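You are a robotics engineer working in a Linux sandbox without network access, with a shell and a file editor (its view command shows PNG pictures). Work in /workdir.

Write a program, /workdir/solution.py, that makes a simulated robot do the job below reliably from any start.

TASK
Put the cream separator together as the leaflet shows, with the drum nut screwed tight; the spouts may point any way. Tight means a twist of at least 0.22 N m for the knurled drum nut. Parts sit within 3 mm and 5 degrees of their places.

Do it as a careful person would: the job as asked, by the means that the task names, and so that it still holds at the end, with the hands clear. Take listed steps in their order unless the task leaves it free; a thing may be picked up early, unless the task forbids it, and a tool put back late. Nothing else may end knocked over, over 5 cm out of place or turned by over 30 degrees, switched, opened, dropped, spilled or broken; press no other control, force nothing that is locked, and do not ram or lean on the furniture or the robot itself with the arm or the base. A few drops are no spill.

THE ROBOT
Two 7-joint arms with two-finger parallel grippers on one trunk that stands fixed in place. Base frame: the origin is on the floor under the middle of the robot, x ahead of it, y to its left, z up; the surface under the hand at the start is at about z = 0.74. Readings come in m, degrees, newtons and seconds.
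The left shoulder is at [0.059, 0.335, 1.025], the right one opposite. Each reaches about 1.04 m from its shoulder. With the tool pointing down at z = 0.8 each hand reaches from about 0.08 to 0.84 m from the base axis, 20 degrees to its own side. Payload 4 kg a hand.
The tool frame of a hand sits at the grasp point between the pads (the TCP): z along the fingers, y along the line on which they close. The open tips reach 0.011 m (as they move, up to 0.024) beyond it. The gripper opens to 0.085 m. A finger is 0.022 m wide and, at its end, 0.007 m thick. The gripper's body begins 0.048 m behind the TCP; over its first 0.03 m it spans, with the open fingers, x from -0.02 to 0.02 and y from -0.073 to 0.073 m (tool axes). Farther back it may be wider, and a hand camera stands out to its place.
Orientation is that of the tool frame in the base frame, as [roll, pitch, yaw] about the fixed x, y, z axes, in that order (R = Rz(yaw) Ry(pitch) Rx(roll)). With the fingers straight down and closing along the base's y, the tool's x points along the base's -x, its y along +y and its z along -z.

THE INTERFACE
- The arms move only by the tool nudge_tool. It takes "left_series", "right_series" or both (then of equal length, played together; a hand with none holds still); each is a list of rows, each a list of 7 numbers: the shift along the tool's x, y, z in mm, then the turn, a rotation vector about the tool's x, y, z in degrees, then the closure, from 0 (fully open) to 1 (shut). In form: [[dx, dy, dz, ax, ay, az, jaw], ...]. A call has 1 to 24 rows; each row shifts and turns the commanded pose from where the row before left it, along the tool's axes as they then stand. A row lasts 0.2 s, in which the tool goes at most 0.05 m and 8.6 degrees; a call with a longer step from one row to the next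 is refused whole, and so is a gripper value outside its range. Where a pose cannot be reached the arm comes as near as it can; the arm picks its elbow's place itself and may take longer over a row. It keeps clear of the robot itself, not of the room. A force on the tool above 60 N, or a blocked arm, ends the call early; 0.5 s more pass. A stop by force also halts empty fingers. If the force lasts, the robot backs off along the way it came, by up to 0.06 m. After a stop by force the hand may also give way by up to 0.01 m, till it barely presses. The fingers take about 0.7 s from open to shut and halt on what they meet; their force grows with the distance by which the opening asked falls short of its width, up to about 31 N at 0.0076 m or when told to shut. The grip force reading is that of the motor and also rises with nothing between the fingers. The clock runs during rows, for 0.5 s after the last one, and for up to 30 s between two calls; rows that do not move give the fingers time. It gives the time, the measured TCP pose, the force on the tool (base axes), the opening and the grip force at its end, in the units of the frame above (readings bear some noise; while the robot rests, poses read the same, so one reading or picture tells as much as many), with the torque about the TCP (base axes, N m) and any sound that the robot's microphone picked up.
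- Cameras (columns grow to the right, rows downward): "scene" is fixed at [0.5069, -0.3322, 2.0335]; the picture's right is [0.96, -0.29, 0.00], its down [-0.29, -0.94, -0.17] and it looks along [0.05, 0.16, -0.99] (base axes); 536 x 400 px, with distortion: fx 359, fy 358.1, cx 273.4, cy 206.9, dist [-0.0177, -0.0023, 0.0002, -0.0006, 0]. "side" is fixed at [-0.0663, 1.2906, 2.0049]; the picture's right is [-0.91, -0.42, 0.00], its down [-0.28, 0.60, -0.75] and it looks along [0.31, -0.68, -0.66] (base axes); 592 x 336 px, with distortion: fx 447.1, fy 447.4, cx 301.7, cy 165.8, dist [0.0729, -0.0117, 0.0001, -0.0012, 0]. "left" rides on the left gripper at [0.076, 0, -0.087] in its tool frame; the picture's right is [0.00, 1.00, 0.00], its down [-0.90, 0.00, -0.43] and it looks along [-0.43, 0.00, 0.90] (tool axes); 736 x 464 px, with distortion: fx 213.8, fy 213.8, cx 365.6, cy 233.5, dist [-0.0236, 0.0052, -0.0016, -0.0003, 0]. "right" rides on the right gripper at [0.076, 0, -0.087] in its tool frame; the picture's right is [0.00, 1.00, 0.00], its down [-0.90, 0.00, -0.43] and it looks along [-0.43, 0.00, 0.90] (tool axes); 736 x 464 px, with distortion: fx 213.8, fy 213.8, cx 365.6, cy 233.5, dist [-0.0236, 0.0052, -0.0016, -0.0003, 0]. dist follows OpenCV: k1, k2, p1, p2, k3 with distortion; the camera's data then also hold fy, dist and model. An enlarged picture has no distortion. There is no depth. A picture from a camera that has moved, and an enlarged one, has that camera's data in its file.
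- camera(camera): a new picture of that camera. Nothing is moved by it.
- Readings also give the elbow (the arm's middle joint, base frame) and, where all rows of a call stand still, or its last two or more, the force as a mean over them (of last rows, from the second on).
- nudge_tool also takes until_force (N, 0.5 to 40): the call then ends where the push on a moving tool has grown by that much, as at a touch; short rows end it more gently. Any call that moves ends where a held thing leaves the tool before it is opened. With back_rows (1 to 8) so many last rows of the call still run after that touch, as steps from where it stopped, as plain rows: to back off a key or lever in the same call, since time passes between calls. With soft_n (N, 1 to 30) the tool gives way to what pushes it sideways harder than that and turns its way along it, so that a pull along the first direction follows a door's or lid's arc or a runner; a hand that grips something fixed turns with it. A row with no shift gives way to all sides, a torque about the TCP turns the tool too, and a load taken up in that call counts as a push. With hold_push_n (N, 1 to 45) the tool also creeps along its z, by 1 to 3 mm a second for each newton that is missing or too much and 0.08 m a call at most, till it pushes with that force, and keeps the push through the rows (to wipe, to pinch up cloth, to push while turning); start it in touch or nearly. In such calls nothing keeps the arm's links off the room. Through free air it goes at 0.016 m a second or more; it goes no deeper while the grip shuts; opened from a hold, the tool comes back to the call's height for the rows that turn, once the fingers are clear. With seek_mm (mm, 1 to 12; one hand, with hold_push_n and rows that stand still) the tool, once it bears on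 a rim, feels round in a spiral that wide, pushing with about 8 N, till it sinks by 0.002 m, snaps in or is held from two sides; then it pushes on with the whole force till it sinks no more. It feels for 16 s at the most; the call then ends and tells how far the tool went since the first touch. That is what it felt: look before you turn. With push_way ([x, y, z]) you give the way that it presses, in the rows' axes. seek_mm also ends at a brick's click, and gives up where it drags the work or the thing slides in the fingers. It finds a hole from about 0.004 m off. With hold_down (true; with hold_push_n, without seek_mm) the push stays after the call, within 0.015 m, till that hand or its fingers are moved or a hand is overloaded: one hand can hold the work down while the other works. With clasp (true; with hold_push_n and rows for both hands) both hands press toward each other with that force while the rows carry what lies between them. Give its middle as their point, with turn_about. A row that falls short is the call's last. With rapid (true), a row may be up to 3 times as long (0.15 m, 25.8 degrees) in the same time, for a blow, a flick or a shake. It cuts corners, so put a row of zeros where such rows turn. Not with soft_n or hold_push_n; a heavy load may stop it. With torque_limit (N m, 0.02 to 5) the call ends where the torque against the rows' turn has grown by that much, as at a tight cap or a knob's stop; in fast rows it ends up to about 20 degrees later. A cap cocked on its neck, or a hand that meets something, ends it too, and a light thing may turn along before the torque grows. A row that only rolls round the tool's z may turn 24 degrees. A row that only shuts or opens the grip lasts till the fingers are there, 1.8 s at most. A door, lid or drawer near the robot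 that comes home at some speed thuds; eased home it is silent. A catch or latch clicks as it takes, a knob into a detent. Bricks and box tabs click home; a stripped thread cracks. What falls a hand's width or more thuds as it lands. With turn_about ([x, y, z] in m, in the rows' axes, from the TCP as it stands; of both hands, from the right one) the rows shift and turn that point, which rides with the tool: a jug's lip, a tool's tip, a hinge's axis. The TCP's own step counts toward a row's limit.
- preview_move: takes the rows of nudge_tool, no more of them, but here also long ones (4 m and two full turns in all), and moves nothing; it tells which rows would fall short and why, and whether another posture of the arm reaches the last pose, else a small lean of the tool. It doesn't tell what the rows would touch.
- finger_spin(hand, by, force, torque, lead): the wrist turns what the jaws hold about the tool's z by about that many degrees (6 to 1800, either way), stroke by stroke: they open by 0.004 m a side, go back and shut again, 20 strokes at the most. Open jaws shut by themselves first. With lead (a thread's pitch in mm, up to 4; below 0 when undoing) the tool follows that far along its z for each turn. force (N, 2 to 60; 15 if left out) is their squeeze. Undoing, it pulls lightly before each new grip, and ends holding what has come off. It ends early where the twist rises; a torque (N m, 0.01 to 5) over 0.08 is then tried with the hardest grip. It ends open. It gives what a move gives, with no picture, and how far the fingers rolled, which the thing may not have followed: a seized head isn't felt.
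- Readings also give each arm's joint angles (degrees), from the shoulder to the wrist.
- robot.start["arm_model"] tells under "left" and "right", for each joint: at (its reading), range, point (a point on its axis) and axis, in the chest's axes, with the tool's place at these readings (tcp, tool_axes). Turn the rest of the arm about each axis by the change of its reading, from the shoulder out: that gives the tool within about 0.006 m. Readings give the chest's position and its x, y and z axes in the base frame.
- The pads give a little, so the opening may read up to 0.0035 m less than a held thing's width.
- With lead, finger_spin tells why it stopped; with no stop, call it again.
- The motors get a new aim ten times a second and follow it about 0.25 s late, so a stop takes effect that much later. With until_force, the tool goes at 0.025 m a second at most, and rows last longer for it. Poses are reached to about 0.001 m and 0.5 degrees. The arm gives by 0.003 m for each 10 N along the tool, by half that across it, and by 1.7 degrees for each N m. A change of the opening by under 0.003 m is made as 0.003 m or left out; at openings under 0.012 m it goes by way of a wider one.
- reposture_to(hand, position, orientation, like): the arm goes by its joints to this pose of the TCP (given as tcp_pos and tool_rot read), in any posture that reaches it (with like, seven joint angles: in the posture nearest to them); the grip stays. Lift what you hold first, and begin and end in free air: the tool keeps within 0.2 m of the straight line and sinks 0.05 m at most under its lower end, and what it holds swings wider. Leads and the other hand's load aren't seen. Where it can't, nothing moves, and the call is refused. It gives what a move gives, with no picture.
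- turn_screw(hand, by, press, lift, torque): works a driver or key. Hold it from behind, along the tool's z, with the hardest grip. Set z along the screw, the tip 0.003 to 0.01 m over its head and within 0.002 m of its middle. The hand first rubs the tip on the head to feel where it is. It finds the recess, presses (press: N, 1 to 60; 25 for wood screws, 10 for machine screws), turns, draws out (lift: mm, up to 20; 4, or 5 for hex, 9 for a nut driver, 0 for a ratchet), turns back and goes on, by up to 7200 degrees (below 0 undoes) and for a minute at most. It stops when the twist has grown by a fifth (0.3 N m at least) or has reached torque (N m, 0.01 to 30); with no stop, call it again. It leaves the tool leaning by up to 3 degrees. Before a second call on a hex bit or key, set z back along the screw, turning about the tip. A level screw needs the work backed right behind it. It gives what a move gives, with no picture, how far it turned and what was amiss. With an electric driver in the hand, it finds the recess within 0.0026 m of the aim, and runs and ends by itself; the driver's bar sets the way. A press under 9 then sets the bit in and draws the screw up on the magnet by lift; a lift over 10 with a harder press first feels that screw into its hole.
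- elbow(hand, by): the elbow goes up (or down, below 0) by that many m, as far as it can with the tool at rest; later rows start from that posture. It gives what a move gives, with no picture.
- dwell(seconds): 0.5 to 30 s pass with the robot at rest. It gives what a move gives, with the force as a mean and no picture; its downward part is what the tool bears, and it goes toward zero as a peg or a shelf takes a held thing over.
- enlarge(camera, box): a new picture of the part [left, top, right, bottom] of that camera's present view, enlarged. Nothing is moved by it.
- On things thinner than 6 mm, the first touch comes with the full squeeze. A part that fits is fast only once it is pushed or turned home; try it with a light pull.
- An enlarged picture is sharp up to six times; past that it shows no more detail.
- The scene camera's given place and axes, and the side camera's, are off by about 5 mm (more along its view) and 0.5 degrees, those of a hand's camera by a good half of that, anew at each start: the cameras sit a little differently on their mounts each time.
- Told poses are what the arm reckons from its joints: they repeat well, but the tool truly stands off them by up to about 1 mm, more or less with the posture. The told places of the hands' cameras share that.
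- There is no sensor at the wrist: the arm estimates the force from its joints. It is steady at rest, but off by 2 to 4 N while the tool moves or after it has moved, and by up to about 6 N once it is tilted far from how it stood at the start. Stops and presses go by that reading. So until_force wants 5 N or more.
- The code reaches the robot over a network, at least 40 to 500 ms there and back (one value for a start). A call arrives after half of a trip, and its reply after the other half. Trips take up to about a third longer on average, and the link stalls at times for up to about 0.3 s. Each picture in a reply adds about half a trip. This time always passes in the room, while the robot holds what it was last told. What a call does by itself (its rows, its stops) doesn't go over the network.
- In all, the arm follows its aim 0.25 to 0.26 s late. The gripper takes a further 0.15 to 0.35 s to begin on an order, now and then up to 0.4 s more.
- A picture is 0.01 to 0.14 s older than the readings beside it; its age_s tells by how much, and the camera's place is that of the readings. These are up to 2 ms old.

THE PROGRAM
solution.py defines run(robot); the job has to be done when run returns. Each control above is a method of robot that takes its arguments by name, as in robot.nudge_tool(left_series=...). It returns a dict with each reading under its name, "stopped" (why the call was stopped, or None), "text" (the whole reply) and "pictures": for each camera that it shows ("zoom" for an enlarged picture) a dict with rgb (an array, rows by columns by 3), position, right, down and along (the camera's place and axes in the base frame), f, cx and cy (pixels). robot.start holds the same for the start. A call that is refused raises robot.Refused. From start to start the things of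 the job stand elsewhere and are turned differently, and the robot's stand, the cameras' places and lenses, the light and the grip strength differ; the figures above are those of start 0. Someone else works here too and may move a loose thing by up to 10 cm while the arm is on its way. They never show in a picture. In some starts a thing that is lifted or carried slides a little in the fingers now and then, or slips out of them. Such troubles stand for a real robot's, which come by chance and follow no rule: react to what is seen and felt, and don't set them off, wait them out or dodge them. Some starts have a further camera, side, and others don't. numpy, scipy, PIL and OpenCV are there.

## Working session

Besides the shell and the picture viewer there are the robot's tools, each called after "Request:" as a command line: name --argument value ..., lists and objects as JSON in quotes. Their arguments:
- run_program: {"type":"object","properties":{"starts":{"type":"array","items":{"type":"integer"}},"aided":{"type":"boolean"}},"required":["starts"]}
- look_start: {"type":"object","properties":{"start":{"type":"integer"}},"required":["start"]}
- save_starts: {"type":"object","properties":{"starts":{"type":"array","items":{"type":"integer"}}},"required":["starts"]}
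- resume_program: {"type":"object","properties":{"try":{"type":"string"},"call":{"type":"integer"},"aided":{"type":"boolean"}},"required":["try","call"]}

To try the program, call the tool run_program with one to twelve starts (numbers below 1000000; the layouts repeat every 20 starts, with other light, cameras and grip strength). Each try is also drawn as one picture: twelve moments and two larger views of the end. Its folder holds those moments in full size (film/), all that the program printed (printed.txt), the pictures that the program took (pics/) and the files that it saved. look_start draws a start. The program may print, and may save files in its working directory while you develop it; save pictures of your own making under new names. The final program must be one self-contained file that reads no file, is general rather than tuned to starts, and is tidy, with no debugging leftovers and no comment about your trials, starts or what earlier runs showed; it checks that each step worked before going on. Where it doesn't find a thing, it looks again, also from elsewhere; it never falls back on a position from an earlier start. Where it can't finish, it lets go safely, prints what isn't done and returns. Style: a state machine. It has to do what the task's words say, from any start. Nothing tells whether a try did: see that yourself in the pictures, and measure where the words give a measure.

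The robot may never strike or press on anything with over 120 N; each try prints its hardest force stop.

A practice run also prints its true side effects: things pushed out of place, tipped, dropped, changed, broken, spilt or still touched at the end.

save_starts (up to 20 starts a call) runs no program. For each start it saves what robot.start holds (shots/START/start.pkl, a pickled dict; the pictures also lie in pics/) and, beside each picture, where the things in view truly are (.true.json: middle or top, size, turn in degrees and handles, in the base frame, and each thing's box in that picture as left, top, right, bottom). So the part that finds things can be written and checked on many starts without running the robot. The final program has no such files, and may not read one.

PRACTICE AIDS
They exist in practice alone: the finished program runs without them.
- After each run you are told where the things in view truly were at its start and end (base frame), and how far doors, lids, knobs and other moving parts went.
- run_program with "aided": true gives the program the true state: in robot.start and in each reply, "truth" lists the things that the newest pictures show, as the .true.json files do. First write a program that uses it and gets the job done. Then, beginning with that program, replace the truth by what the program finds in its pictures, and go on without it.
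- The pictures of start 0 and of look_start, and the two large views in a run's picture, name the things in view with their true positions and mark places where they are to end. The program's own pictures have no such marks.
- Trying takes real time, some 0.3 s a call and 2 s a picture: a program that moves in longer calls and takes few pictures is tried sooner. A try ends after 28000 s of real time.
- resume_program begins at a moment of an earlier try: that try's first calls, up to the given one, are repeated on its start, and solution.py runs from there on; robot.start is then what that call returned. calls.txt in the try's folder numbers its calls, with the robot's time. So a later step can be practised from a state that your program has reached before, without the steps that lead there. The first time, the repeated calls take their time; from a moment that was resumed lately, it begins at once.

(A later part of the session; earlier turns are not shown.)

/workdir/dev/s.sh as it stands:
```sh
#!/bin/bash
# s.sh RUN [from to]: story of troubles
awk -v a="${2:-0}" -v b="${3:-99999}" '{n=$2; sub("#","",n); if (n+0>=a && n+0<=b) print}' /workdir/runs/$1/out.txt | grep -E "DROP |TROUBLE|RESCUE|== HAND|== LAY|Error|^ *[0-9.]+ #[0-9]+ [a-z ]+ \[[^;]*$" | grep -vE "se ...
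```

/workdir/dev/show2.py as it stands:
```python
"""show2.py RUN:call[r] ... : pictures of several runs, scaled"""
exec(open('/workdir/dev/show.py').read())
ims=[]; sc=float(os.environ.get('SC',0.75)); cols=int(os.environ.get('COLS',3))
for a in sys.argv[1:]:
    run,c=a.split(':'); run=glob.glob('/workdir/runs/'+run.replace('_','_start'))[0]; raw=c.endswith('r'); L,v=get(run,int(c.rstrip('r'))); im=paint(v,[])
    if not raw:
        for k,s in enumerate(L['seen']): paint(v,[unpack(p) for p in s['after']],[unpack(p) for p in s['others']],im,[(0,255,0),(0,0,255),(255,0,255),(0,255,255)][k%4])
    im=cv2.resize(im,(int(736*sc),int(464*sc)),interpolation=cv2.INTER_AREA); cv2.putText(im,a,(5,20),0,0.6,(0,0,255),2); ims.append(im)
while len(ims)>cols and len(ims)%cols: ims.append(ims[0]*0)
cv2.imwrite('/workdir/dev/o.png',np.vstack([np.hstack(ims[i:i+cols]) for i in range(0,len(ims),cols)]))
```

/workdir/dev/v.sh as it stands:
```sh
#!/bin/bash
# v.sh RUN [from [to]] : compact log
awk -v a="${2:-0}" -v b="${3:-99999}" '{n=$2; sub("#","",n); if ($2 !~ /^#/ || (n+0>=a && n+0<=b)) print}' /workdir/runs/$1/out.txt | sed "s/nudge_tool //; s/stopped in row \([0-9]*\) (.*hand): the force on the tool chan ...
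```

Request:
run_program --starts '[188,189,190,191,192,193,194,195,196,197,198,199]'

```text
start 188: the program ran to its end; ended at 939 s after 472 calls; force stops 0; side effects: none; picture: runs/070_start188/film.png
truly, at the start (base frame, m): separator motor base middle [0.501, -0.173, 0.796], turned -75.0 degrees; drum base middle [0.325, 0.036, 0.787], turned -74.0 degrees; brass distributor middle [0.259, -0.08, 0.768], turned 40.0 degrees; cone disc middle [0.359, 0.361, 0.771], turned -101.0 degrees; cone disc middle [0.342, 0.274, 0.771], turned -101.0 degrees; cone disc middle [0.326, 0.188, 0.771], turned -101.0 degrees; cone disc middle [0.446, 0.344, 0.771], turned -101.0 degrees; cone disc middle [0.429, 0.258, 0.771], turned -101.0 degrees; cone disc middle [0.412, 0.171, 0.771], turned -101.0 degrees; cone disc middle [0.532, 0.327, 0.771], turned -101.0 degrees; cone disc middle [0.515, 0.241, 0.771], turned -101.0 degrees; blue parting cone middle [0.498, 0.154, 0.776], turned -101.0 degrees; drum hood middle [0.321, -0.233, 0.774], turned 128.0 degrees; white skim spout middle [0.323, -0.453, 0.756], turned -5.0 degrees; yellow cream spout middle [0.743, -0.229, 0.756], turned 96.0 degrees; float chamber middle [0.503, -0.479, 0.774], turned 103.0 degrees
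truly, at the end (base frame, m): separator motor base middle [0.501, -0.173, 0.796], turned -75.0 degrees; drum base middle [0.501, -0.173, 0.875], turned -79.0 degrees; brass distributor middle [0.501, -0.173, 0.869], turned 35.0 degrees; cone disc middle [0.5, -0.172, 0.879], turned -106.0 degrees; cone disc middle [0.501, -0.173, 0.867], turned -113.0 degrees; cone disc middle [0.502, -0.173, 0.856], turned -107.0 degrees; cone disc middle [0.501, -0.172, 0.875], turned -110.0 degrees; cone disc middle [0.501, -0.173, 0.864], turned -123.0 degrees; cone disc middle [0.502, -0.172, 0.852], turned -107.0 degrees; cone disc middle [0.501, -0.173, 0.871], turned -114.0 degrees; cone disc middle [0.501, -0.172, 0.86], turned -116.0 degrees; blue parting cone middle [0.5, -0.172, 0.888], turned -102.0 degrees; drum hood middle [0.5, -0.172, 0.875], turned 129.0 degrees; white skim spout middle [0.477, -0.189, 0.862], turned -53.0 degrees; yellow cream spout middle [0.524, -0.169, 0.888], turned 95.0 degrees; float chamber middle [0.5, -0.172, 0.932], turned 107.0 degrees
stack 20 ['#208 the left  row 9 (left hand): the held thing left the tool; the command', '#238 the right  row 5 (right hand): the held thing left the tool; the comma', '#369 the right  row 10 (right hand): the held thing left the tool; the comm']

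start 189: the program ran to its end; ended at 835 s after 427 calls; force stops 0; side effects: none; picture: runs/070_start189/film.png
truly, at the start (base frame, m): separator motor base middle [0.536, -0.186, 0.796], turned -179.0 degrees; drum base middle [0.431, -0.027, 0.787], turned 166.0 degrees; brass distributor middle [0.296, -0.093, 0.768], turned -121.0 degrees; cone disc middle [0.36, 0.339, 0.771], turned -97.0 degrees; cone disc middle [0.35, 0.251, 0.771], turned -97.0 degrees; cone disc middle [0.339, 0.164, 0.771], turned -97.0 degrees; cone disc middle [0.447, 0.328, 0.771], turned -97.0 degrees; cone disc middle [0.437, 0.241, 0.771], turned -97.0 degrees; cone disc middle [0.427, 0.154, 0.771], turned -97.0 degrees; cone disc middle [0.535, 0.318, 0.771], turned -97.0 degrees; cone disc middle [0.524, 0.231, 0.771], turned -97.0 degrees; blue parting cone middle [0.514, 0.143, 0.776], turned -97.0 degrees; drum hood middle [0.301, -0.248, 0.774], turned -100.0 degrees; white skim spout middle [0.485, -0.389, 0.756], turned -1.0 degrees; yellow cream spout middle [0.761, -0.195, 0.756], turned -178.0 degrees; float chamber middle [0.522, -0.627, 0.774], turned -4.0 degrees
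truly, at the end (base frame, m): separator motor base middle [0.6, -0.166, 0.796], turned 178.0 degrees; drum base middle [0.6, -0.166, 0.875], turned 175.0 degrees; brass distributor middle [0.6, -0.166, 0.869], turned -135.0 degrees; cone disc middle [0.601, -0.165, 0.879], turned -129.0 degrees; cone disc middle [0.6, -0.165, 0.867], turned -105.0 degrees; cone disc middle [0.6, -0.166, 0.86], turned -100.0 degrees; cone disc middle [0.601, -0.165, 0.875], turned -111.0 degrees; cone disc middle [0.6, -0.166, 0.864], turned -116.0 degrees; cone disc middle [0.6, -0.166, 0.852], turned -109.0 degrees; cone disc middle [0.6, -0.166, 0.871], turned -82.0 degrees; cone disc middle [0.6, -0.166, 0.856], turned -109.0 degrees; blue parting cone middle [0.601, -0.165, 0.888], turned -102.0 degrees; drum hood middle [0.6, -0.166, 0.875], turned -107.0 degrees; white skim spout middle [0.574, -0.18, 0.862], turned -59.0 degrees; yellow cream spout middle [0.592, -0.144, 0.888], turned -162.0 degrees; float chamber middle [0.6, -0.166, 0.932], turned 1.0 degrees
stack 20 ['#33 the separator is not where it was']

start 190: the program ran to its end; ended at 900 s after 437 calls; force stops 0; side effects: none; picture: runs/070_start190/film.png
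truly, at the start (base frame, m): separator motor base middle [0.629, -0.207, 0.796], turned -95.0 degrees; drum base middle [0.445, -0.035, 0.787], turned -167.0 degrees; brass distributor middle [0.451, -0.217, 0.768], turned -155.0 degrees; cone disc middle [0.457, 0.245, 0.771], turned -79.0 degrees; cone disc middle [0.474, 0.158, 0.771], turned -79.0 degrees; cone disc middle [0.49, 0.072, 0.771], turned -79.0 degrees; cone disc middle [0.544, 0.261, 0.771], turned -79.0 degrees; cone disc middle [0.56, 0.174, 0.771], turned -79.0 degrees; cone disc middle [0.576, 0.088, 0.771], turned -79.0 degrees; cone disc middle [0.63, 0.277, 0.771], turned -79.0 degrees; cone disc middle [0.647, 0.191, 0.771], turned -79.0 degrees; blue parting cone middle [0.663, 0.104, 0.776], turned -79.0 degrees; drum hood middle [0.696, -0.409, 0.774], turned -69.0 degrees; white skim spout middle [0.462, -0.42, 0.756], turned 0.0 degrees; yellow cream spout middle [0.891, -0.319, 0.756], turned 157.0 degrees; float chamber middle [0.663, -0.639, 0.774], turned 65.0 degrees
truly, at the end (base frame, m): separator motor base middle [0.629, -0.207, 0.796], turned -95.0 degrees; drum base middle [0.629, -0.207, 0.875], turned 171.0 degrees; brass distributor middle [0.63, -0.206, 0.869], turned -161.0 degrees; cone disc middle [0.631, -0.207, 0.875], turned -85.0 degrees; cone disc middle [0.63, -0.207, 0.864], turned -82.0 degrees; cone disc middle [0.63, -0.207, 0.856], turned -82.0 degrees; cone disc middle [0.63, -0.206, 0.871], turned -85.0 degrees; cone disc middle [0.63, -0.206, 0.86], turned -88.0 degrees; cone disc middle [0.63, -0.206, 0.852], turned -89.0 degrees; cone disc middle [0.63, -0.206, 0.879], turned -85.0 degrees; cone disc middle [0.63, -0.206, 0.867], turned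 -96.0 degrees; blue parting cone middle [0.63, -0.207, 0.888], turned -87.0 degrees; drum hood middle [0.63, -0.207, 0.875], turned -74.0 degrees; white skim spout middle [0.632, -0.237, 0.862], turned 6.0 degrees; yellow cream spout middle [0.647, -0.192, 0.888], turned 129.0 degrees; float chamber middle [0.629, -0.206, 0.932], turned 65.0 degrees
stack 20

start 191: the program ran to its end; ended at 964 s after 455 calls; force stops 0; side effects: none; picture: runs/070_start191/film.png
truly, at the start (base frame, m): separator motor base middle [0.572, -0.093, 0.796], turned -89.0 degrees; drum base middle [0.382, 0.051, 0.787], turned 46.0 degrees; brass distributor middle [0.424, -0.057, 0.768], turned -102.0 degrees; cone disc middle [0.436, 0.401, 0.771], turned -107.0 degrees; cone disc middle [0.411, 0.317, 0.771], turned -107.0 degrees; cone disc middle [0.385, 0.232, 0.771], turned -107.0 degrees; cone disc middle [0.521, 0.375, 0.771], turned -107.0 degrees; cone disc middle [0.495, 0.291, 0.771], turned -107.0 degrees; cone disc middle [0.469, 0.207, 0.771], turned -107.0 degrees; cone disc middle [0.605, 0.349, 0.771], turned -107.0 degrees; cone disc middle [0.579, 0.265, 0.771], turned -107.0 degrees; blue parting cone middle [0.553, 0.181, 0.776], turned -107.0 degrees; drum hood middle [0.387, -0.196, 0.774], turned -21.0 degrees; white skim spout middle [0.415, -0.434, 0.756], turned -13.0 degrees; yellow cream spout middle [0.623, -0.3, 0.756], turned 90.0 degrees; float chamber middle [0.583, -0.45, 0.774], turned 95.0 degrees
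truly, at the end (base frame, m): separator motor base middle [0.572, -0.093, 0.796], turned -89.0 degrees; drum base middle [0.572, -0.093, 0.875], turned 87.0 degrees; brass distributor middle [0.573, -0.093, 0.869], turned -103.0 degrees; cone disc middle [0.572, -0.093, 0.879], turned -115.0 degrees; cone disc middle [0.572, -0.093, 0.867], turned -126.0 degrees; cone disc middle [0.573, -0.093, 0.86], turned -109.0 degrees; cone disc middle [0.572, -0.093, 0.875], turned -109.0 degrees; cone disc middle [0.572, -0.092, 0.864], turned -110.0 degrees; cone disc middle [0.573, -0.092, 0.852], turned -110.0 degrees; cone disc middle [0.572, -0.093, 0.871], turned -110.0 degrees; cone disc middle [0.573, -0.093, 0.856], turned -106.0 degrees; blue parting cone middle [0.572, -0.094, 0.888], turned -108.0 degrees; drum hood middle [0.572, -0.093, 0.875], turned -17.0 degrees; white skim spout middle [0.55, -0.113, 0.862], turned -44.0 degrees; yellow cream spout middle [0.586, -0.11, 0.888], turned 39.0 degrees; float chamber middle [0.572, -0.092, 0.932], turned 93.0 degrees
stack 20 ['#350 the skim spout is not where it was']

start 192: the program ran to its end; ended at 995 s after 437 calls; force stops 0; side effects: none; picture: runs/070_start192/film.png
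truly, at the start (base frame, m): separator motor base middle [0.533, -0.275, 0.796], turned 3.0 degrees; drum base middle [0.384, -0.088, 0.787], turned -95.0 degrees; brass distributor middle [0.487, -0.134, 0.768], turned -91.0 degrees; cone disc middle [0.385, 0.192, 0.771], turned -84.0 degrees; cone disc middle [0.394, 0.104, 0.771], turned -84.0 degrees; cone disc middle [0.403, 0.016, 0.771], turned -84.0 degrees; cone disc middle [0.472, 0.201, 0.771], turned -84.0 degrees; cone disc middle [0.481, 0.113, 0.771], turned -84.0 degrees; cone disc middle [0.49, 0.025, 0.771], turned -84.0 degrees; cone disc middle [0.56, 0.209, 0.771], turned -84.0 degrees; cone disc middle [0.569, 0.122, 0.771], turned -84.0 degrees; blue parting cone middle [0.578, 0.034, 0.776], turned -84.0 degrees; drum hood middle [0.38, -0.269, 0.774], turned 98.0 degrees; white skim spout middle [0.398, -0.627, 0.756], turned -32.0 degrees; yellow cream spout middle [0.625, -0.465, 0.756], turned 91.0 degrees; float chamber middle [0.59, -0.643, 0.774], turned -89.0 degrees
truly, at the end (base frame, m): separator motor base middle [0.533, -0.275, 0.796], turned 3.0 degrees; drum base middle [0.533, -0.275, 0.875], turned -91.0 degrees; brass distributor middle [0.533, -0.275, 0.869], turned -119.0 degrees; cone disc middle [0.533, -0.275, 0.879], turned -91.0 degrees; cone disc middle [0.534, -0.275, 0.867], turned -83.0 degrees; cone disc middle [0.534, -0.275, 0.856], turned -80.0 degrees; cone disc middle [0.533, -0.275, 0.871], turned -85.0 degrees; cone disc middle [0.533, -0.275, 0.86], turned -88.0 degrees; cone disc middle [0.534, -0.275, 0.852], turned -82.0 degrees; cone disc middle [0.534, -0.275, 0.875], turned -119.0 degrees; cone disc middle [0.533, -0.275, 0.864], turned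 -82.0 degrees; blue parting cone middle [0.533, -0.276, 0.888], turned -79.0 degrees; drum hood middle [0.532, -0.275, 0.875], turned 97.0 degrees; white skim spout middle [0.513, -0.3, 0.862], turned -39.0 degrees; yellow cream spout middle [0.549, -0.29, 0.888], turned 48.0 degrees; float chamber middle [0.531, -0.274, 0.932], turned -90.0 degrees
stack 20

start 193: the program ran to its end; ended at 1049 s after 454 calls; force stops 0; side effects: none; picture: runs/070_start193/film.png
truly, at the start (base frame, m): separator motor base middle [0.535, -0.103, 0.796], turned -89.0 degrees; drum base middle [0.36, 0.055, 0.787], turned -90.0 degrees; brass distributor middle [0.376, -0.039, 0.768], turned 152.0 degrees; cone disc middle [0.364, 0.34, 0.771], turned -95.0 degrees; cone disc middle [0.357, 0.252, 0.771], turned -95.0 degrees; cone disc middle [0.35, 0.165, 0.771], turned -95.0 degrees; cone disc middle [0.452, 0.333, 0.771], turned -95.0 degrees; cone disc middle [0.445, 0.245, 0.771], turned -95.0 degrees; cone disc middle [0.438, 0.158, 0.771], turned -95.0 degrees; cone disc middle [0.54, 0.326, 0.771], turned -95.0 degrees; cone disc middle [0.532, 0.238, 0.771], turned -95.0 degrees; blue parting cone middle [0.525, 0.151, 0.776], turned -95.0 degrees; drum hood middle [0.359, -0.139, 0.774], turned 23.0 degrees; white skim spout middle [0.38, -0.411, 0.756], turned -177.0 degrees; yellow cream spout middle [0.659, -0.271, 0.756], turned 90.0 degrees; float chamber middle [0.531, -0.462, 0.774], turned -89.0 degrees
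truly, at the end (base frame, m): separator motor base middle [0.535, -0.103, 0.796], turned -89.0 degrees; drum base middle [0.535, -0.103, 0.875], turned -93.0 degrees; brass distributor middle [0.535, -0.103, 0.869], turned 141.0 degrees; cone disc middle [0.534, -0.104, 0.879], turned -122.0 degrees; cone disc middle [0.535, -0.104, 0.867], turned -99.0 degrees; cone disc middle [0.535, -0.103, 0.856], turned -97.0 degrees; cone disc middle [0.535, -0.104, 0.875], turned -101.0 degrees; cone disc middle [0.535, -0.103, 0.864], turned -101.0 degrees; cone disc middle [0.535, -0.103, 0.852], turned -102.0 degrees; cone disc middle [0.535, -0.104, 0.871], turned -101.0 degrees; cone disc middle [0.535, -0.104, 0.86], turned -109.0 degrees; blue parting cone middle [0.535, -0.104, 0.888], turned -100.0 degrees; drum hood middle [0.534, -0.103, 0.875], turned 17.0 degrees; white skim spout middle [0.528, -0.073, 0.862], turned -169.0 degrees; yellow cream spout middle [0.558, -0.098, 0.888], turned 101.0 degrees; float chamber middle [0.536, -0.103, 0.932], turned -91.0 degrees
stack 20

start 194: the program ran to its end; ended at 901 s after 439 calls; force stops 0; side effects: none; picture: runs/070_start194/film.png
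truly, at the start (base frame, m): separator motor base middle [0.48, -0.2, 0.796], turned -90.0 degrees; drum base middle [0.287, -0.073, 0.787], turned 11.0 degrees; brass distributor middle [0.38, -0.337, 0.768], turned 52.0 degrees; cone disc middle [0.298, 0.219, 0.771], turned -78.0 degrees; cone disc middle [0.316, 0.133, 0.771], turned -78.0 degrees; cone disc middle [0.335, 0.047, 0.771], turned -78.0 degrees; cone disc middle [0.384, 0.237, 0.771], turned -78.0 degrees; cone disc middle [0.402, 0.151, 0.771], turned -78.0 degrees; cone disc middle [0.421, 0.065, 0.771], turned -78.0 degrees; cone disc middle [0.47, 0.256, 0.771], turned -78.0 degrees; cone disc middle [0.488, 0.169, 0.771], turned -78.0 degrees; blue parting cone middle [0.507, 0.083, 0.776], turned -78.0 degrees; drum hood middle [0.324, -0.217, 0.774], turned 36.0 degrees; white skim spout middle [0.291, -0.545, 0.756], turned -17.0 degrees; yellow cream spout middle [0.53, -0.423, 0.756], turned 98.0 degrees; float chamber middle [0.49, -0.59, 0.774], turned -89.0 degrees
truly, at the end (base frame, m): separator motor base middle [0.48, -0.2, 0.796], turned -90.0 degrees; drum base middle [0.48, -0.2, 0.875], turned -4.0 degrees; brass distributor middle [0.48, -0.2, 0.869], turned 50.0 degrees; cone disc middle [0.479, -0.2, 0.879], turned -93.0 degrees; cone disc middle [0.48, -0.199, 0.867], turned -84.0 degrees; cone disc middle [0.48, -0.2, 0.856], turned -75.0 degrees; cone disc middle [0.48, -0.2, 0.871], turned -87.0 degrees; cone disc middle [0.48, -0.199, 0.86], turned -78.0 degrees; cone disc middle [0.48, -0.2, 0.852], turned -78.0 degrees; cone disc middle [0.479, -0.2, 0.875], turned -94.0 degrees; cone disc middle [0.48, -0.199, 0.864], turned -78.0 degrees; blue parting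 cone middle [0.479, -0.199, 0.888], turned -81.0 degrees; drum hood middle [0.48, -0.199, 0.875], turned 34.0 degrees; white skim spout middle [0.462, -0.224, 0.862], turned -36.0 degrees; yellow cream spout middle [0.503, -0.195, 0.888], turned 102.0 degrees; float chamber middle [0.48, -0.2, 0.932], turned -86.0 degrees
stack 20 ['#222 the drum nut is not where it was']

start 195: the program ran to its end; ended at 958 s after 459 calls; force stops 0; side effects: none; picture: runs/070_start195/film.png
truly, at the start (base frame, m): separator motor base middle [0.763, -0.317, 0.796], turned -97.0 degrees; drum base middle [0.28, -0.08, 0.787], turned -78.0 degrees; brass distributor middle [0.417, -0.221, 0.768], turned 85.0 degrees; cone disc middle [0.325, 0.251, 0.771], turned -104.0 degrees; cone disc middle [0.305, 0.166, 0.771], turned -104.0 degrees; cone disc middle [0.284, 0.08, 0.771], turned -104.0 degrees; cone disc middle [0.411, 0.23, 0.771], turned -104.0 degrees; cone disc middle [0.39, 0.145, 0.771], turned -104.0 degrees; cone disc middle [0.369, 0.059, 0.771], turned -104.0 degrees; cone disc middle [0.496, 0.209, 0.771], turned -104.0 degrees; cone disc middle [0.475, 0.124, 0.771], turned -104.0 degrees; blue parting cone middle [0.455, 0.039, 0.776], turned -104.0 degrees; drum hood middle [0.307, -0.192, 0.774], turned -77.0 degrees; white skim spout middle [0.31, -0.537, 0.756], turned -8.0 degrees; yellow cream spout middle [0.506, -0.455, 0.756], turned 88.0 degrees; float chamber middle [0.537, -0.633, 0.774], turned -51.0 degrees
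truly, at the end (base frame, m): separator motor base middle [0.763, -0.317, 0.796], turned -97.0 degrees; drum base middle [0.763, -0.317, 0.875], turned -11.0 degrees; brass distributor middle [0.764, -0.318, 0.869], turned 158.0 degrees; cone disc middle [0.763, -0.318, 0.879], turned -136.0 degrees; cone disc middle [0.764, -0.318, 0.875], turned -113.0 degrees; cone disc middle [0.763, -0.317, 0.867], turned -104.0 degrees; cone disc middle [0.764, -0.318, 0.871], turned -150.0 degrees; cone disc middle [0.764, -0.317, 0.864], turned -131.0 degrees; cone disc middle [0.764, -0.317, 0.856], turned -108.0 degrees; cone disc middle [0.764, -0.318, 0.86], turned -122.0 degrees; cone disc middle [0.764, -0.318, 0.852], turned -121.0 degrees; blue parting cone middle [0.764, -0.318, 0.888], turned -125.0 degrees; drum hood middle [0.763, -0.318, 0.875], turned -54.0 degrees; white skim spout middle [0.741, -0.338, 0.862], turned -46.0 degrees; yellow cream spout middle [0.779, -0.334, 0.888], turned 45.0 degrees; float chamber middle [0.762, -0.318, 0.932], turned -53.0 degrees
stack 20

start 196: the program ran to its end; ended at 1002 s after 441 calls; force stops 0; side effects: none; picture: runs/070_start196/film.png
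truly, at the start (base frame, m): separator motor base middle [0.47, -0.239, 0.796], turned -93.0 degrees; drum base middle [0.301, -0.045, 0.787], turned -72.0 degrees; brass distributor middle [0.3, -0.15, 0.768], turned -90.0 degrees; cone disc middle [0.396, 0.273, 0.771], turned -100.0 degrees; cone disc middle [0.381, 0.186, 0.771], turned -100.0 degrees; cone disc middle [0.366, 0.1, 0.771], turned -100.0 degrees; cone disc middle [0.482, 0.258, 0.771], turned -100.0 degrees; cone disc middle [0.468, 0.172, 0.771], turned -100.0 degrees; cone disc middle [0.453, 0.085, 0.771], turned -100.0 degrees; cone disc middle [0.569, 0.244, 0.771], turned -100.0 degrees; cone disc middle [0.554, 0.157, 0.771], turned -100.0 degrees; blue parting cone middle [0.54, 0.07, 0.776], turned -100.0 degrees; drum hood middle [0.31, -0.291, 0.774], turned -45.0 degrees; white skim spout middle [0.32, -0.465, 0.756], turned -3.0 degrees; yellow cream spout middle [0.696, -0.317, 0.756], turned -22.0 degrees; float chamber middle [0.485, -0.548, 0.774], turned -89.0 degrees
truly, at the end (base frame, m): separator motor base middle [0.47, -0.239, 0.796], turned -93.0 degrees; drum base middle [0.47, -0.239, 0.875], turned -97.0 degrees; brass distributor middle [0.47, -0.239, 0.869], turned -96.0 degrees; cone disc middle [0.471, -0.239, 0.879], turned -120.0 degrees; cone disc middle [0.471, -0.239, 0.867], turned -108.0 degrees; cone disc middle [0.47, -0.239, 0.856], turned -109.0 degrees; cone disc middle [0.471, -0.239, 0.875], turned -110.0 degrees; cone disc middle [0.47, -0.239, 0.864], turned -109.0 degrees; cone disc middle [0.47, -0.239, 0.852], turned -111.0 degrees; cone disc middle [0.471, -0.24, 0.871], turned -103.0 degrees; cone disc middle [0.47, -0.24, 0.86],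 turned -109.0 degrees; blue parting cone middle [0.471, -0.24, 0.888], turned -106.0 degrees; drum hood middle [0.471, -0.24, 0.875], turned -53.0 degrees; white skim spout middle [0.489, -0.264, 0.862], turned 36.0 degrees; yellow cream spout middle [0.463, -0.261, 0.888], turned -19.0 degrees; float chamber middle [0.47, -0.239, 0.932], turned -91.0 degrees
stack 20

start 197: the program ran to its end; ended at 888 s after 467 calls; force stops 0; side effects: none; picture: runs/070_start197/film.png
truly, at the start (base frame, m): separator motor base middle [0.48, -0.2, 0.796], turned -90.0 degrees; drum base middle [0.317, -0.048, 0.787], turned -108.0 degrees; brass distributor middle [0.282, -0.148, 0.768], turned -93.0 degrees; cone disc middle [0.282, 0.244, 0.771], turned -89.0 degrees; cone disc middle [0.283, 0.156, 0.771], turned -89.0 degrees; cone disc middle [0.284, 0.068, 0.771], turned -89.0 degrees; cone disc middle [0.37, 0.245, 0.771], turned -89.0 degrees; cone disc middle [0.371, 0.157, 0.771], turned -89.0 degrees; cone disc middle [0.372, 0.069, 0.771], turned -89.0 degrees; cone disc middle [0.458, 0.246, 0.771], turned -89.0 degrees; cone disc middle [0.459, 0.158, 0.771], turned -89.0 degrees; blue parting cone middle [0.46, 0.07, 0.776], turned -89.0 degrees; drum hood middle [0.292, -0.234, 0.774], turned 5.0 degrees; white skim spout middle [0.341, -0.484, 0.756], turned 170.0 degrees; yellow cream spout middle [0.539, -0.427, 0.756], turned 179.0 degrees; float chamber middle [0.542, -0.607, 0.774], turned 90.0 degrees
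truly, at the end (base frame, m): separator motor base middle [0.48, -0.2, 0.796], turned -90.0 degrees; drum base middle [0.48, -0.2, 0.875], turned -94.0 degrees; brass distributor middle [0.481, -0.2, 0.869], turned -96.0 degrees; cone disc middle [0.48, -0.2, 0.879], turned -148.0 degrees; cone disc middle [0.48, -0.199, 0.867], turned -97.0 degrees; cone disc middle [0.481, -0.199, 0.856], turned -95.0 degrees; cone disc middle [0.48, -0.199, 0.875], turned -97.0 degrees; cone disc middle [0.48, -0.199, 0.864], turned -95.0 degrees; cone disc middle [0.481, -0.199, 0.852], turned -94.0 degrees; cone disc middle [0.48, -0.2, 0.871], turned -94.0 degrees; cone disc middle [0.481, -0.199, 0.86], turned -99.0 degrees; blue parting cone middle [0.479, -0.2, 0.888], turned -91.0 degrees; drum hood middle [0.479, -0.2, 0.875], turned 3.0 degrees; white skim spout middle [0.487, -0.17, 0.862], turned 166.0 degrees; yellow cream spout middle [0.481, -0.177, 0.888], turned 178.0 degrees; float chamber middle [0.48, -0.199, 0.932], turned 101.0 degrees
stack 20 ['#170 the right  row 19 (right hand): the held thing left the tool; the comm']

start 198: the program ran to its end; ended at 1811 s after 701 calls; force stops 0; side effects: none; picture: runs/070_start198/film.png
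truly, at the start (base frame, m): separator motor base middle [0.768, -0.138, 0.796], turned 19.0 degrees; drum base middle [0.353, 0.019, 0.787], turned -102.0 degrees; brass distributor middle [0.36, -0.163, 0.768], turned 126.0 degrees; cone disc middle [0.373, 0.348, 0.771], turned -100.0 degrees; cone disc middle [0.357, 0.261, 0.771], turned -100.0 degrees; cone disc middle [0.342, 0.175, 0.771], turned -100.0 degrees; cone disc middle [0.459, 0.332, 0.771], turned -100.0 degrees; cone disc middle [0.444, 0.246, 0.771], turned -100.0 degrees; cone disc middle [0.428, 0.159, 0.771], turned -100.0 degrees; cone disc middle [0.546, 0.317, 0.771], turned -100.0 degrees; cone disc middle [0.53, 0.23, 0.771], turned -100.0 degrees; blue parting cone middle [0.515, 0.143, 0.776], turned -100.0 degrees; drum hood middle [0.516, -0.192, 0.774], turned 6.0 degrees; white skim spout middle [0.377, -0.474, 0.756], turned -2.0 degrees; yellow cream spout middle [0.592, -0.356, 0.756], turned 88.0 degrees; float chamber middle [0.547, -0.52, 0.774], turned -102.0 degrees
truly, at the end (base frame, m): separator motor base middle [0.768, -0.138, 0.796], turned 19.0 degrees; drum base middle [0.768, -0.138, 0.875], turned -75.0 degrees; brass distributor middle [0.768, -0.137, 0.869], turned 159.0 degrees; cone disc middle [0.768, -0.138, 0.879], turned -113.0 degrees; cone disc middle [0.768, -0.138, 0.875], turned -110.0 degrees; cone disc middle [0.768, -0.138, 0.867], turned -90.0 degrees; cone disc middle [0.768, -0.137, 0.871], turned -101.0 degrees; cone disc middle [0.767, -0.137, 0.86], turned -112.0 degrees; cone disc middle [0.768, -0.137, 0.856], turned -80.0 degrees; cone disc middle [0.768, -0.138, 0.864], turned -99.0 degrees; cone disc middle [0.767, -0.138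, 0.852], turned -114.0 degrees; blue parting cone middle [0.768, -0.138, 0.888], turned -95.0 degrees; drum hood middle [0.769, -0.138, 0.875], turned -8.0 degrees; white skim spout middle [0.769, -0.168, 0.862], turned -1.0 degrees; yellow cream spout middle [0.791, -0.137, 0.888], turned 91.0 degrees; float chamber middle [0.768, -0.136, 0.932], turned -26.0 degrees
stack 20 ['#217 the drum hood is not seen on its seat', '#276 the drum hood is not to be found', '#333 the drum hood is not to be found', '#360 the drum hood is not seen on its seat', '#671 the right arm has no clear way']

start 199: the program ran to its end; ended at 975 s after 447 calls; force stops 0; side effects: none; picture: runs/070_start199/film.png
truly, at the start (base frame, m): separator motor base middle [0.527, -0.164, 0.796], turned -167.0 degrees; drum base middle [0.378, 0.049, 0.787], turned -84.0 degrees; brass distributor middle [0.327, -0.058, 0.768], turned 0.0 degrees; cone disc middle [0.372, 0.338, 0.771], turned -90.0 degrees; cone disc middle [0.372, 0.25, 0.771], turned -90.0 degrees; cone disc middle [0.372, 0.162, 0.771], turned -90.0 degrees; cone disc middle [0.46, 0.338, 0.771], turned -90.0 degrees; cone disc middle [0.46, 0.25, 0.771], turned -90.0 degrees; cone disc middle [0.46, 0.162, 0.771], turned -90.0 degrees; cone disc middle [0.548, 0.338, 0.771], turned -90.0 degrees; cone disc middle [0.548, 0.25, 0.771], turned -90.0 degrees; blue parting cone middle [0.548, 0.162, 0.776], turned -90.0 degrees; drum hood middle [0.325, -0.242, 0.774], turned 15.0 degrees; white skim spout middle [0.337, -0.507, 0.756], turned -30.0 degrees; yellow cream spout middle [0.784, -0.156, 0.756], turned 136.0 degrees; float chamber middle [0.554, -0.512, 0.774], turned -81.0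 degrees
truly, at the end (base frame, m): separator motor base middle [0.527, -0.164, 0.796], turned -167.0 degrees; drum base middle [0.527, -0.164, 0.875], turned -81.0 degrees; brass distributor middle [0.527, -0.164, 0.869], turned -1.0 degrees; cone disc middle [0.527, -0.165, 0.879], turned -128.0 degrees; cone disc middle [0.527, -0.164, 0.867], turned -97.0 degrees; cone disc middle [0.528, -0.163, 0.856], turned -96.0 degrees; cone disc middle [0.527, -0.165, 0.875], turned -86.0 degrees; cone disc middle [0.527, -0.164, 0.864], turned -104.0 degrees; cone disc middle [0.527, -0.164, 0.852], turned -99.0 degrees; cone disc middle [0.527, -0.165, 0.871], turned -66.0 degrees; cone disc middle [0.528, -0.164, 0.86], turned -92.0 degrees; blue parting cone middle [0.526, -0.165, 0.888], turned -91.0 degrees; drum hood middle [0.526, -0.165, 0.875], turned 31.0 degrees; white skim spout middle [0.507, -0.188, 0.862], turned -40.0 degrees; yellow cream spout middle [0.547, -0.154, 0.888], turned 116.0 degrees; float chamber middle [0.527, -0.164, 0.932], turned -82.0 degrees
stack 20 ['#205 the right  row 7 (right hand): the held thing left the tool; the comma']
```

```bash
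cd /workdir && bash dev/s.sh 070_start198 | head -24; bash dev/v.sh 070_start198 208 217 | cut -c1-150; SC=0.62 COLS=3 python3 dev/show2.py 070_198:217r 070_198:217 070_198:360
```

```text
#217 TROUBLE 1 the drum hood is not seen on its seat
#276 TROUBLE 4 the drum hood is not to be found
#333 TROUBLE 7 the drum hood is not to be found
#345 drum hood [768 -138 840] t0
#360 TROUBLE 8 the drum hood is not seen on its seat
#374 drum hood [768 -138 840] t0
#646 == TAKE 18 tap at [557 -170 752] tilt 93 right cost 4 lean -0 take 46 w8 h88 RESCUE spot [644 -221 752]
#654 == LAY 18 right cost 4 spot [644 -221 752] 
#671 TROUBLE 2 the right arm has no clear way
 481.1 #208 . r n=4 p=[513.9 -190.3 791.3] f=[0.9 -1.9 0.5] w=73.2 j=[51 43 33 109 -6 27 -67] 
 481.1 #208 == CARRY 12 
 486.8 #209 . r n=24 p=[753.2 -145.6 983.9] f=[2.3 -0.3 3.8] w=73.2 j=[22 46 12 53 -4 62 -14] 
 487.9 #210 . r n=1 p=[765.6 -139.9 980.6] f=[2.2 -1.2 2.8] w=73.2 j=[21 48 10 48 -4 64 -9] 
 487.9 #210 == FIT 12 
 487.9 #211 see drum hood 1 sup 0.91 n 50 [0.73 1.57 -0.05 -0.49 0.24 -0.15]
 487.9 #211 see parting cone 12 sup 0.85 n 91 [-0.4 0.25 -0.06 0. 0. 0.]
 492.9 #212 . r n=6 U8 p=[764.1 -137.6 902.3] f=[1.6 -0.7 1.6] w=73.2 j=[21 51 9 57 -5 53 -9] 
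 492.9 #213 see drum hood 1 sup 0.82 n 45 [-0.18 -0.12 -0.06 0.15 -0.39 0.05]
 492.9 #213 see parting cone 12 sup 0.69 n 92 [-0.23 -0.21 0.15 0. 0. 0.]
 497.2 #214 . r n=11 U8 p=[764.9 -138. 880.8] f=[1.5 -1. 3.2] w=73.2 j=[21 52 10 59 -4 50 -9] TOUCH11
 498.6 #215 . r n=1 p=[764.9 -138. 880.8] f=[1.8 -0.8 2.9] w=85.2 j=[21 52 10 59 -4 50 -9] 
 498.6 #215 == CHECK 12 
 499.8 #216 . r n=2 p=[764.5 -138.5 915.9] f=[0.5 -1.6 2.1] w=85.2 j=[21 50 10 56 -4 55 -9] 
 499.8 #217 see parting cone 12 sup 0.78 n 155 [0.13 -0.01 -0.26 0. 0. 0.]
 499.8 #217 see drum hood 1 sup 0.83 n 48 [-0.7 -0.06 -2.68 0.34 -0.51 0.]
 499.8 #217 == RECOVER 12 
 499.8 #217 TROUBLE 1 the drum hood is not seen on its seat
```

View /workdir/dev/o.png

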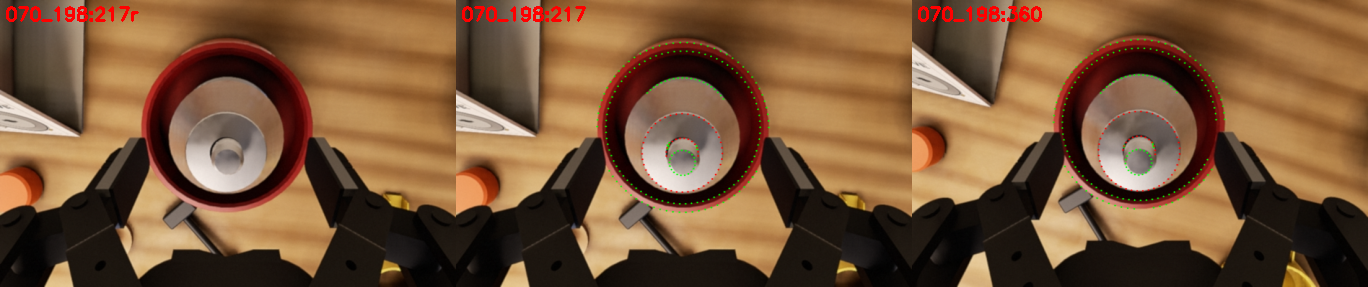

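```bash
cd /workdir && grep -n "def check" -A60 src/50_job.py | head -120
```

```text
554:    def check_load(self, arm, view, doubt):
555-        if not self.see_load(arm, view, doubt):
556-            raise Trouble(f"the {arm.load.shape.name} is not seen in the fingers")
557-
558-    def rim_points(self):
559-        """Points round the top of the separator, for a picture that takes it in."""
560-        rim = self.rim()
561-        if rim.shape is BOWL:
562-            return rim.to_base(ring(0.03, 0.02, 12)[0])
563-        return rim.to_base(ring(rim.shape.circles[0, 0] + 0.005, rim.shape.height, 24)[0])
564-
565-    def see_stack(self, arm, view, doubt):
566-        """Measures the separator, if enough of it shows beside the load."""
567-        stack = Sighting(view, self.stack, [arm.held], doubt * spread(2.5, 2.5, 0.5))
568-        if stack.shown > 50 and stack.support < 0.5:
569-            self.lost_at, self.stack_lost = self.rim().middle, True
570-            raise Trouble("the separator is not where it was")
571-        self.correct_stack(stack)
572-
573-    def measure(self, arm, doubt):
574-        """Measures the load in the fingers and the separator under it, in one picture."""
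575-        view = arm.look(np.vstack([surroundings([arm.held], 0.005), self.rim_points()]))
576-        self.check_load(arm, view, doubt)
577-        if arm.load.shape is not BOWL:
578-            self.see_stack(arm, view, doubt)
579-
580-    def gap(self, arm):
581-        """How far the load is over its seat."""
582-        return arm.held.place[2] - self.seat()[2]
583-
584-    def fit(self):
585-        """Lines the part up, lowers it onto its seat by touch, and lets it go."""
586-        arm, grip, shape = self.move.arm, self.move.grip, self.part.shape
587-        self.measure(arm, 1.5)
588-        place, axes = self.seated_pose(arm, arm.axes)
589-        entry = place + (grip.entry + 0.004) * UP
590-        entry[2] = min(entry[2], arm.place[2] - 0.003)
591-        if self.feel_down(arm, entry, axes, slow=0.0):
592-            raise Trouble(f"the {shape.name} met something over its seat")
593-        self.measure(arm, 0.7)
594-        place, axes = self.seated_pose(arm, arm.axes)
595-        rise = self.least_rise(arm, place, axes)
596-        self.lower(arm, place + (rise if grip.drop else -0.005) * UP, axes, rise)
597-        if shape is NUT:
598-            return State.SCREW
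599-        if self.gap(arm) > rise + grip.doubt:
600-            self.work_in(arm, rise)
601-        self.part = Thing(shape, self.seat(), arm.held.axes)
602-        arm.let_go(grip.loose)
603-        return State.CHECK
604-
605-    def lower(self, arm, place, axes, rise):
606-        """Lowers the load; friction on its way down the spindle is pushed through."""
607-        for force in (8.0, 11.0, 14.0):
608-            self.feel_down(arm, place, axes, force, 0.0 if self.move.grip.drop else 0.016)
609-            if not rise + 0.014 < self.gap(arm) < self.move.grip.entry - 0.006:
610-                return
611-
612-    def work_in(self, arm, rise):
613-        """Turns a part that rests too high to and fro under a light push, till it sinks."""
614-        grip = self.move.grip
--
697:    def check(self):
698-        """Lifts the hand clear and looks whether the part sits as it should."""
699-        arm, part = self.move.arm, self.part
700-        self.rise(arm, 0.035)
701-        view = arm.look(surroundings([part], 0.04))
702-        below = Sighting(view, self.stack, [part], spread(1.5, 1.5, 0.5))
703-        if below.support > 0.5:
704-            self.correct_stack(below)
705-        part.place = self.seat()
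706-        seen = Sighting(view, [part], self.stack, spread(1.5, 1.5, 3, 2, 2), part.middle)
707-        error = seen.thing.middle - part.middle
708-        if seen.support < 0.5 or error[2] < -2.5 * MM:
709-            self.lost_at = part.middle
710-            raise Trouble(f"the {part.shape.name} is not seen on its seat")
711-        if np.linalg.norm(error) > 2.8 * MM or seen.thing.tilt > 4:
712-            self.loose.append(seen.thing)
713-            raise Trouble(f"the {part.shape.name} does not sit as it should")
714-        part.place[:2] = seen.thing.to_base(part.shape.height * UP)[:2]
715-        part.axes = swing(part.axes[:, 2], UP) @ part.axes
716-        self.stack.append(part)
717-        if len(self.stack) > self.highest:
718-            self.highest, self.setbacks = len(self.stack), 0
719-        self.tried, self.dismissed = [], []
720-        return State.CHOOSE
721-
722-    def look_at(self, target, side, distance, points=None):
723-        """A view of a place, by the free hand that gets it best from about that side."""
724-        options, terrain = [], self.terrain()
725-        for arm, lean in product([arm for arm in self.arms if not arm.load], (0, 15, 30, 45)):
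726-            axes = attitude(HEADINGS, lean)
727-            places = target - np.clip(1.2 - target[2], 0.18, distance) * axes[..., 2] - axes @ CAMERA_PLACE
728-            cost = burden(arm, terrain, places, axes, (arm.opening,) * 2, 0.02, 0.12)[0] / 4
729-            cost += lean / 30 + abs(wrap(HEADINGS - side)) / 90 + self.parked(arm) / 2
730-            cost += 6 * np.maximum(-arm.outward * places[:, 1] - 0.12, 0)
731-            options.append((cost.min(), arm, (places[cost.argmin()], axes[cost.argmin()])))
732-        for cost, arm, pose in sorted(options, key=lambda option: option[0]):
733-            if np.isfinite(cost) and route(arm, terrain, (arm.place, arm.axes), pose, None):
734-                self.travel(arm, *pose)
735-                return arm.look(points)
736-        return None
737-
738-    def review(self, view):
739-        """Brings what is known up to date with a wide view."""
740-        eye = view.camera()[0]
741-        for thing in list(self.loose):
742-            seen = Sighting(view, [thing], self.near(thing), spread(3, 3, 1))
743-            if seen.shown > 0.55 * len(thing.shape.edges(thing.to_own(eye))[0]) and seen.support < 0.45:
744-                self.forget(thing)
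745-        for stand in [thing for thing in self.fixed if thing.shape is STAND]:
746-            for seen in sight_round_things(Plan(view), STAND, [0.0]):
747-                stand.place[:2] = seen.thing.place[:2]
748-        if self.stack_lost and eye[2] > self.stack_top() + 0.06:
749-            rim = self.rim()
750-            for place in Plan(view, rim.place[2]).round_things(rim.shape, 0.0, 3):
751-                moved = [Thing(t.shape, t.place + place - rim.place, t.axes) for t in self.stack]
752-                seen = Sighting(view, [moved.pop(self.stack.index(rim))], moved, spread(3, 3, 1))
753-                if self.stack_lost and seen.support > 0.68 and seen.count > 60:
754-                    self.shift_stack(seen.thing.place - rim.place)
```

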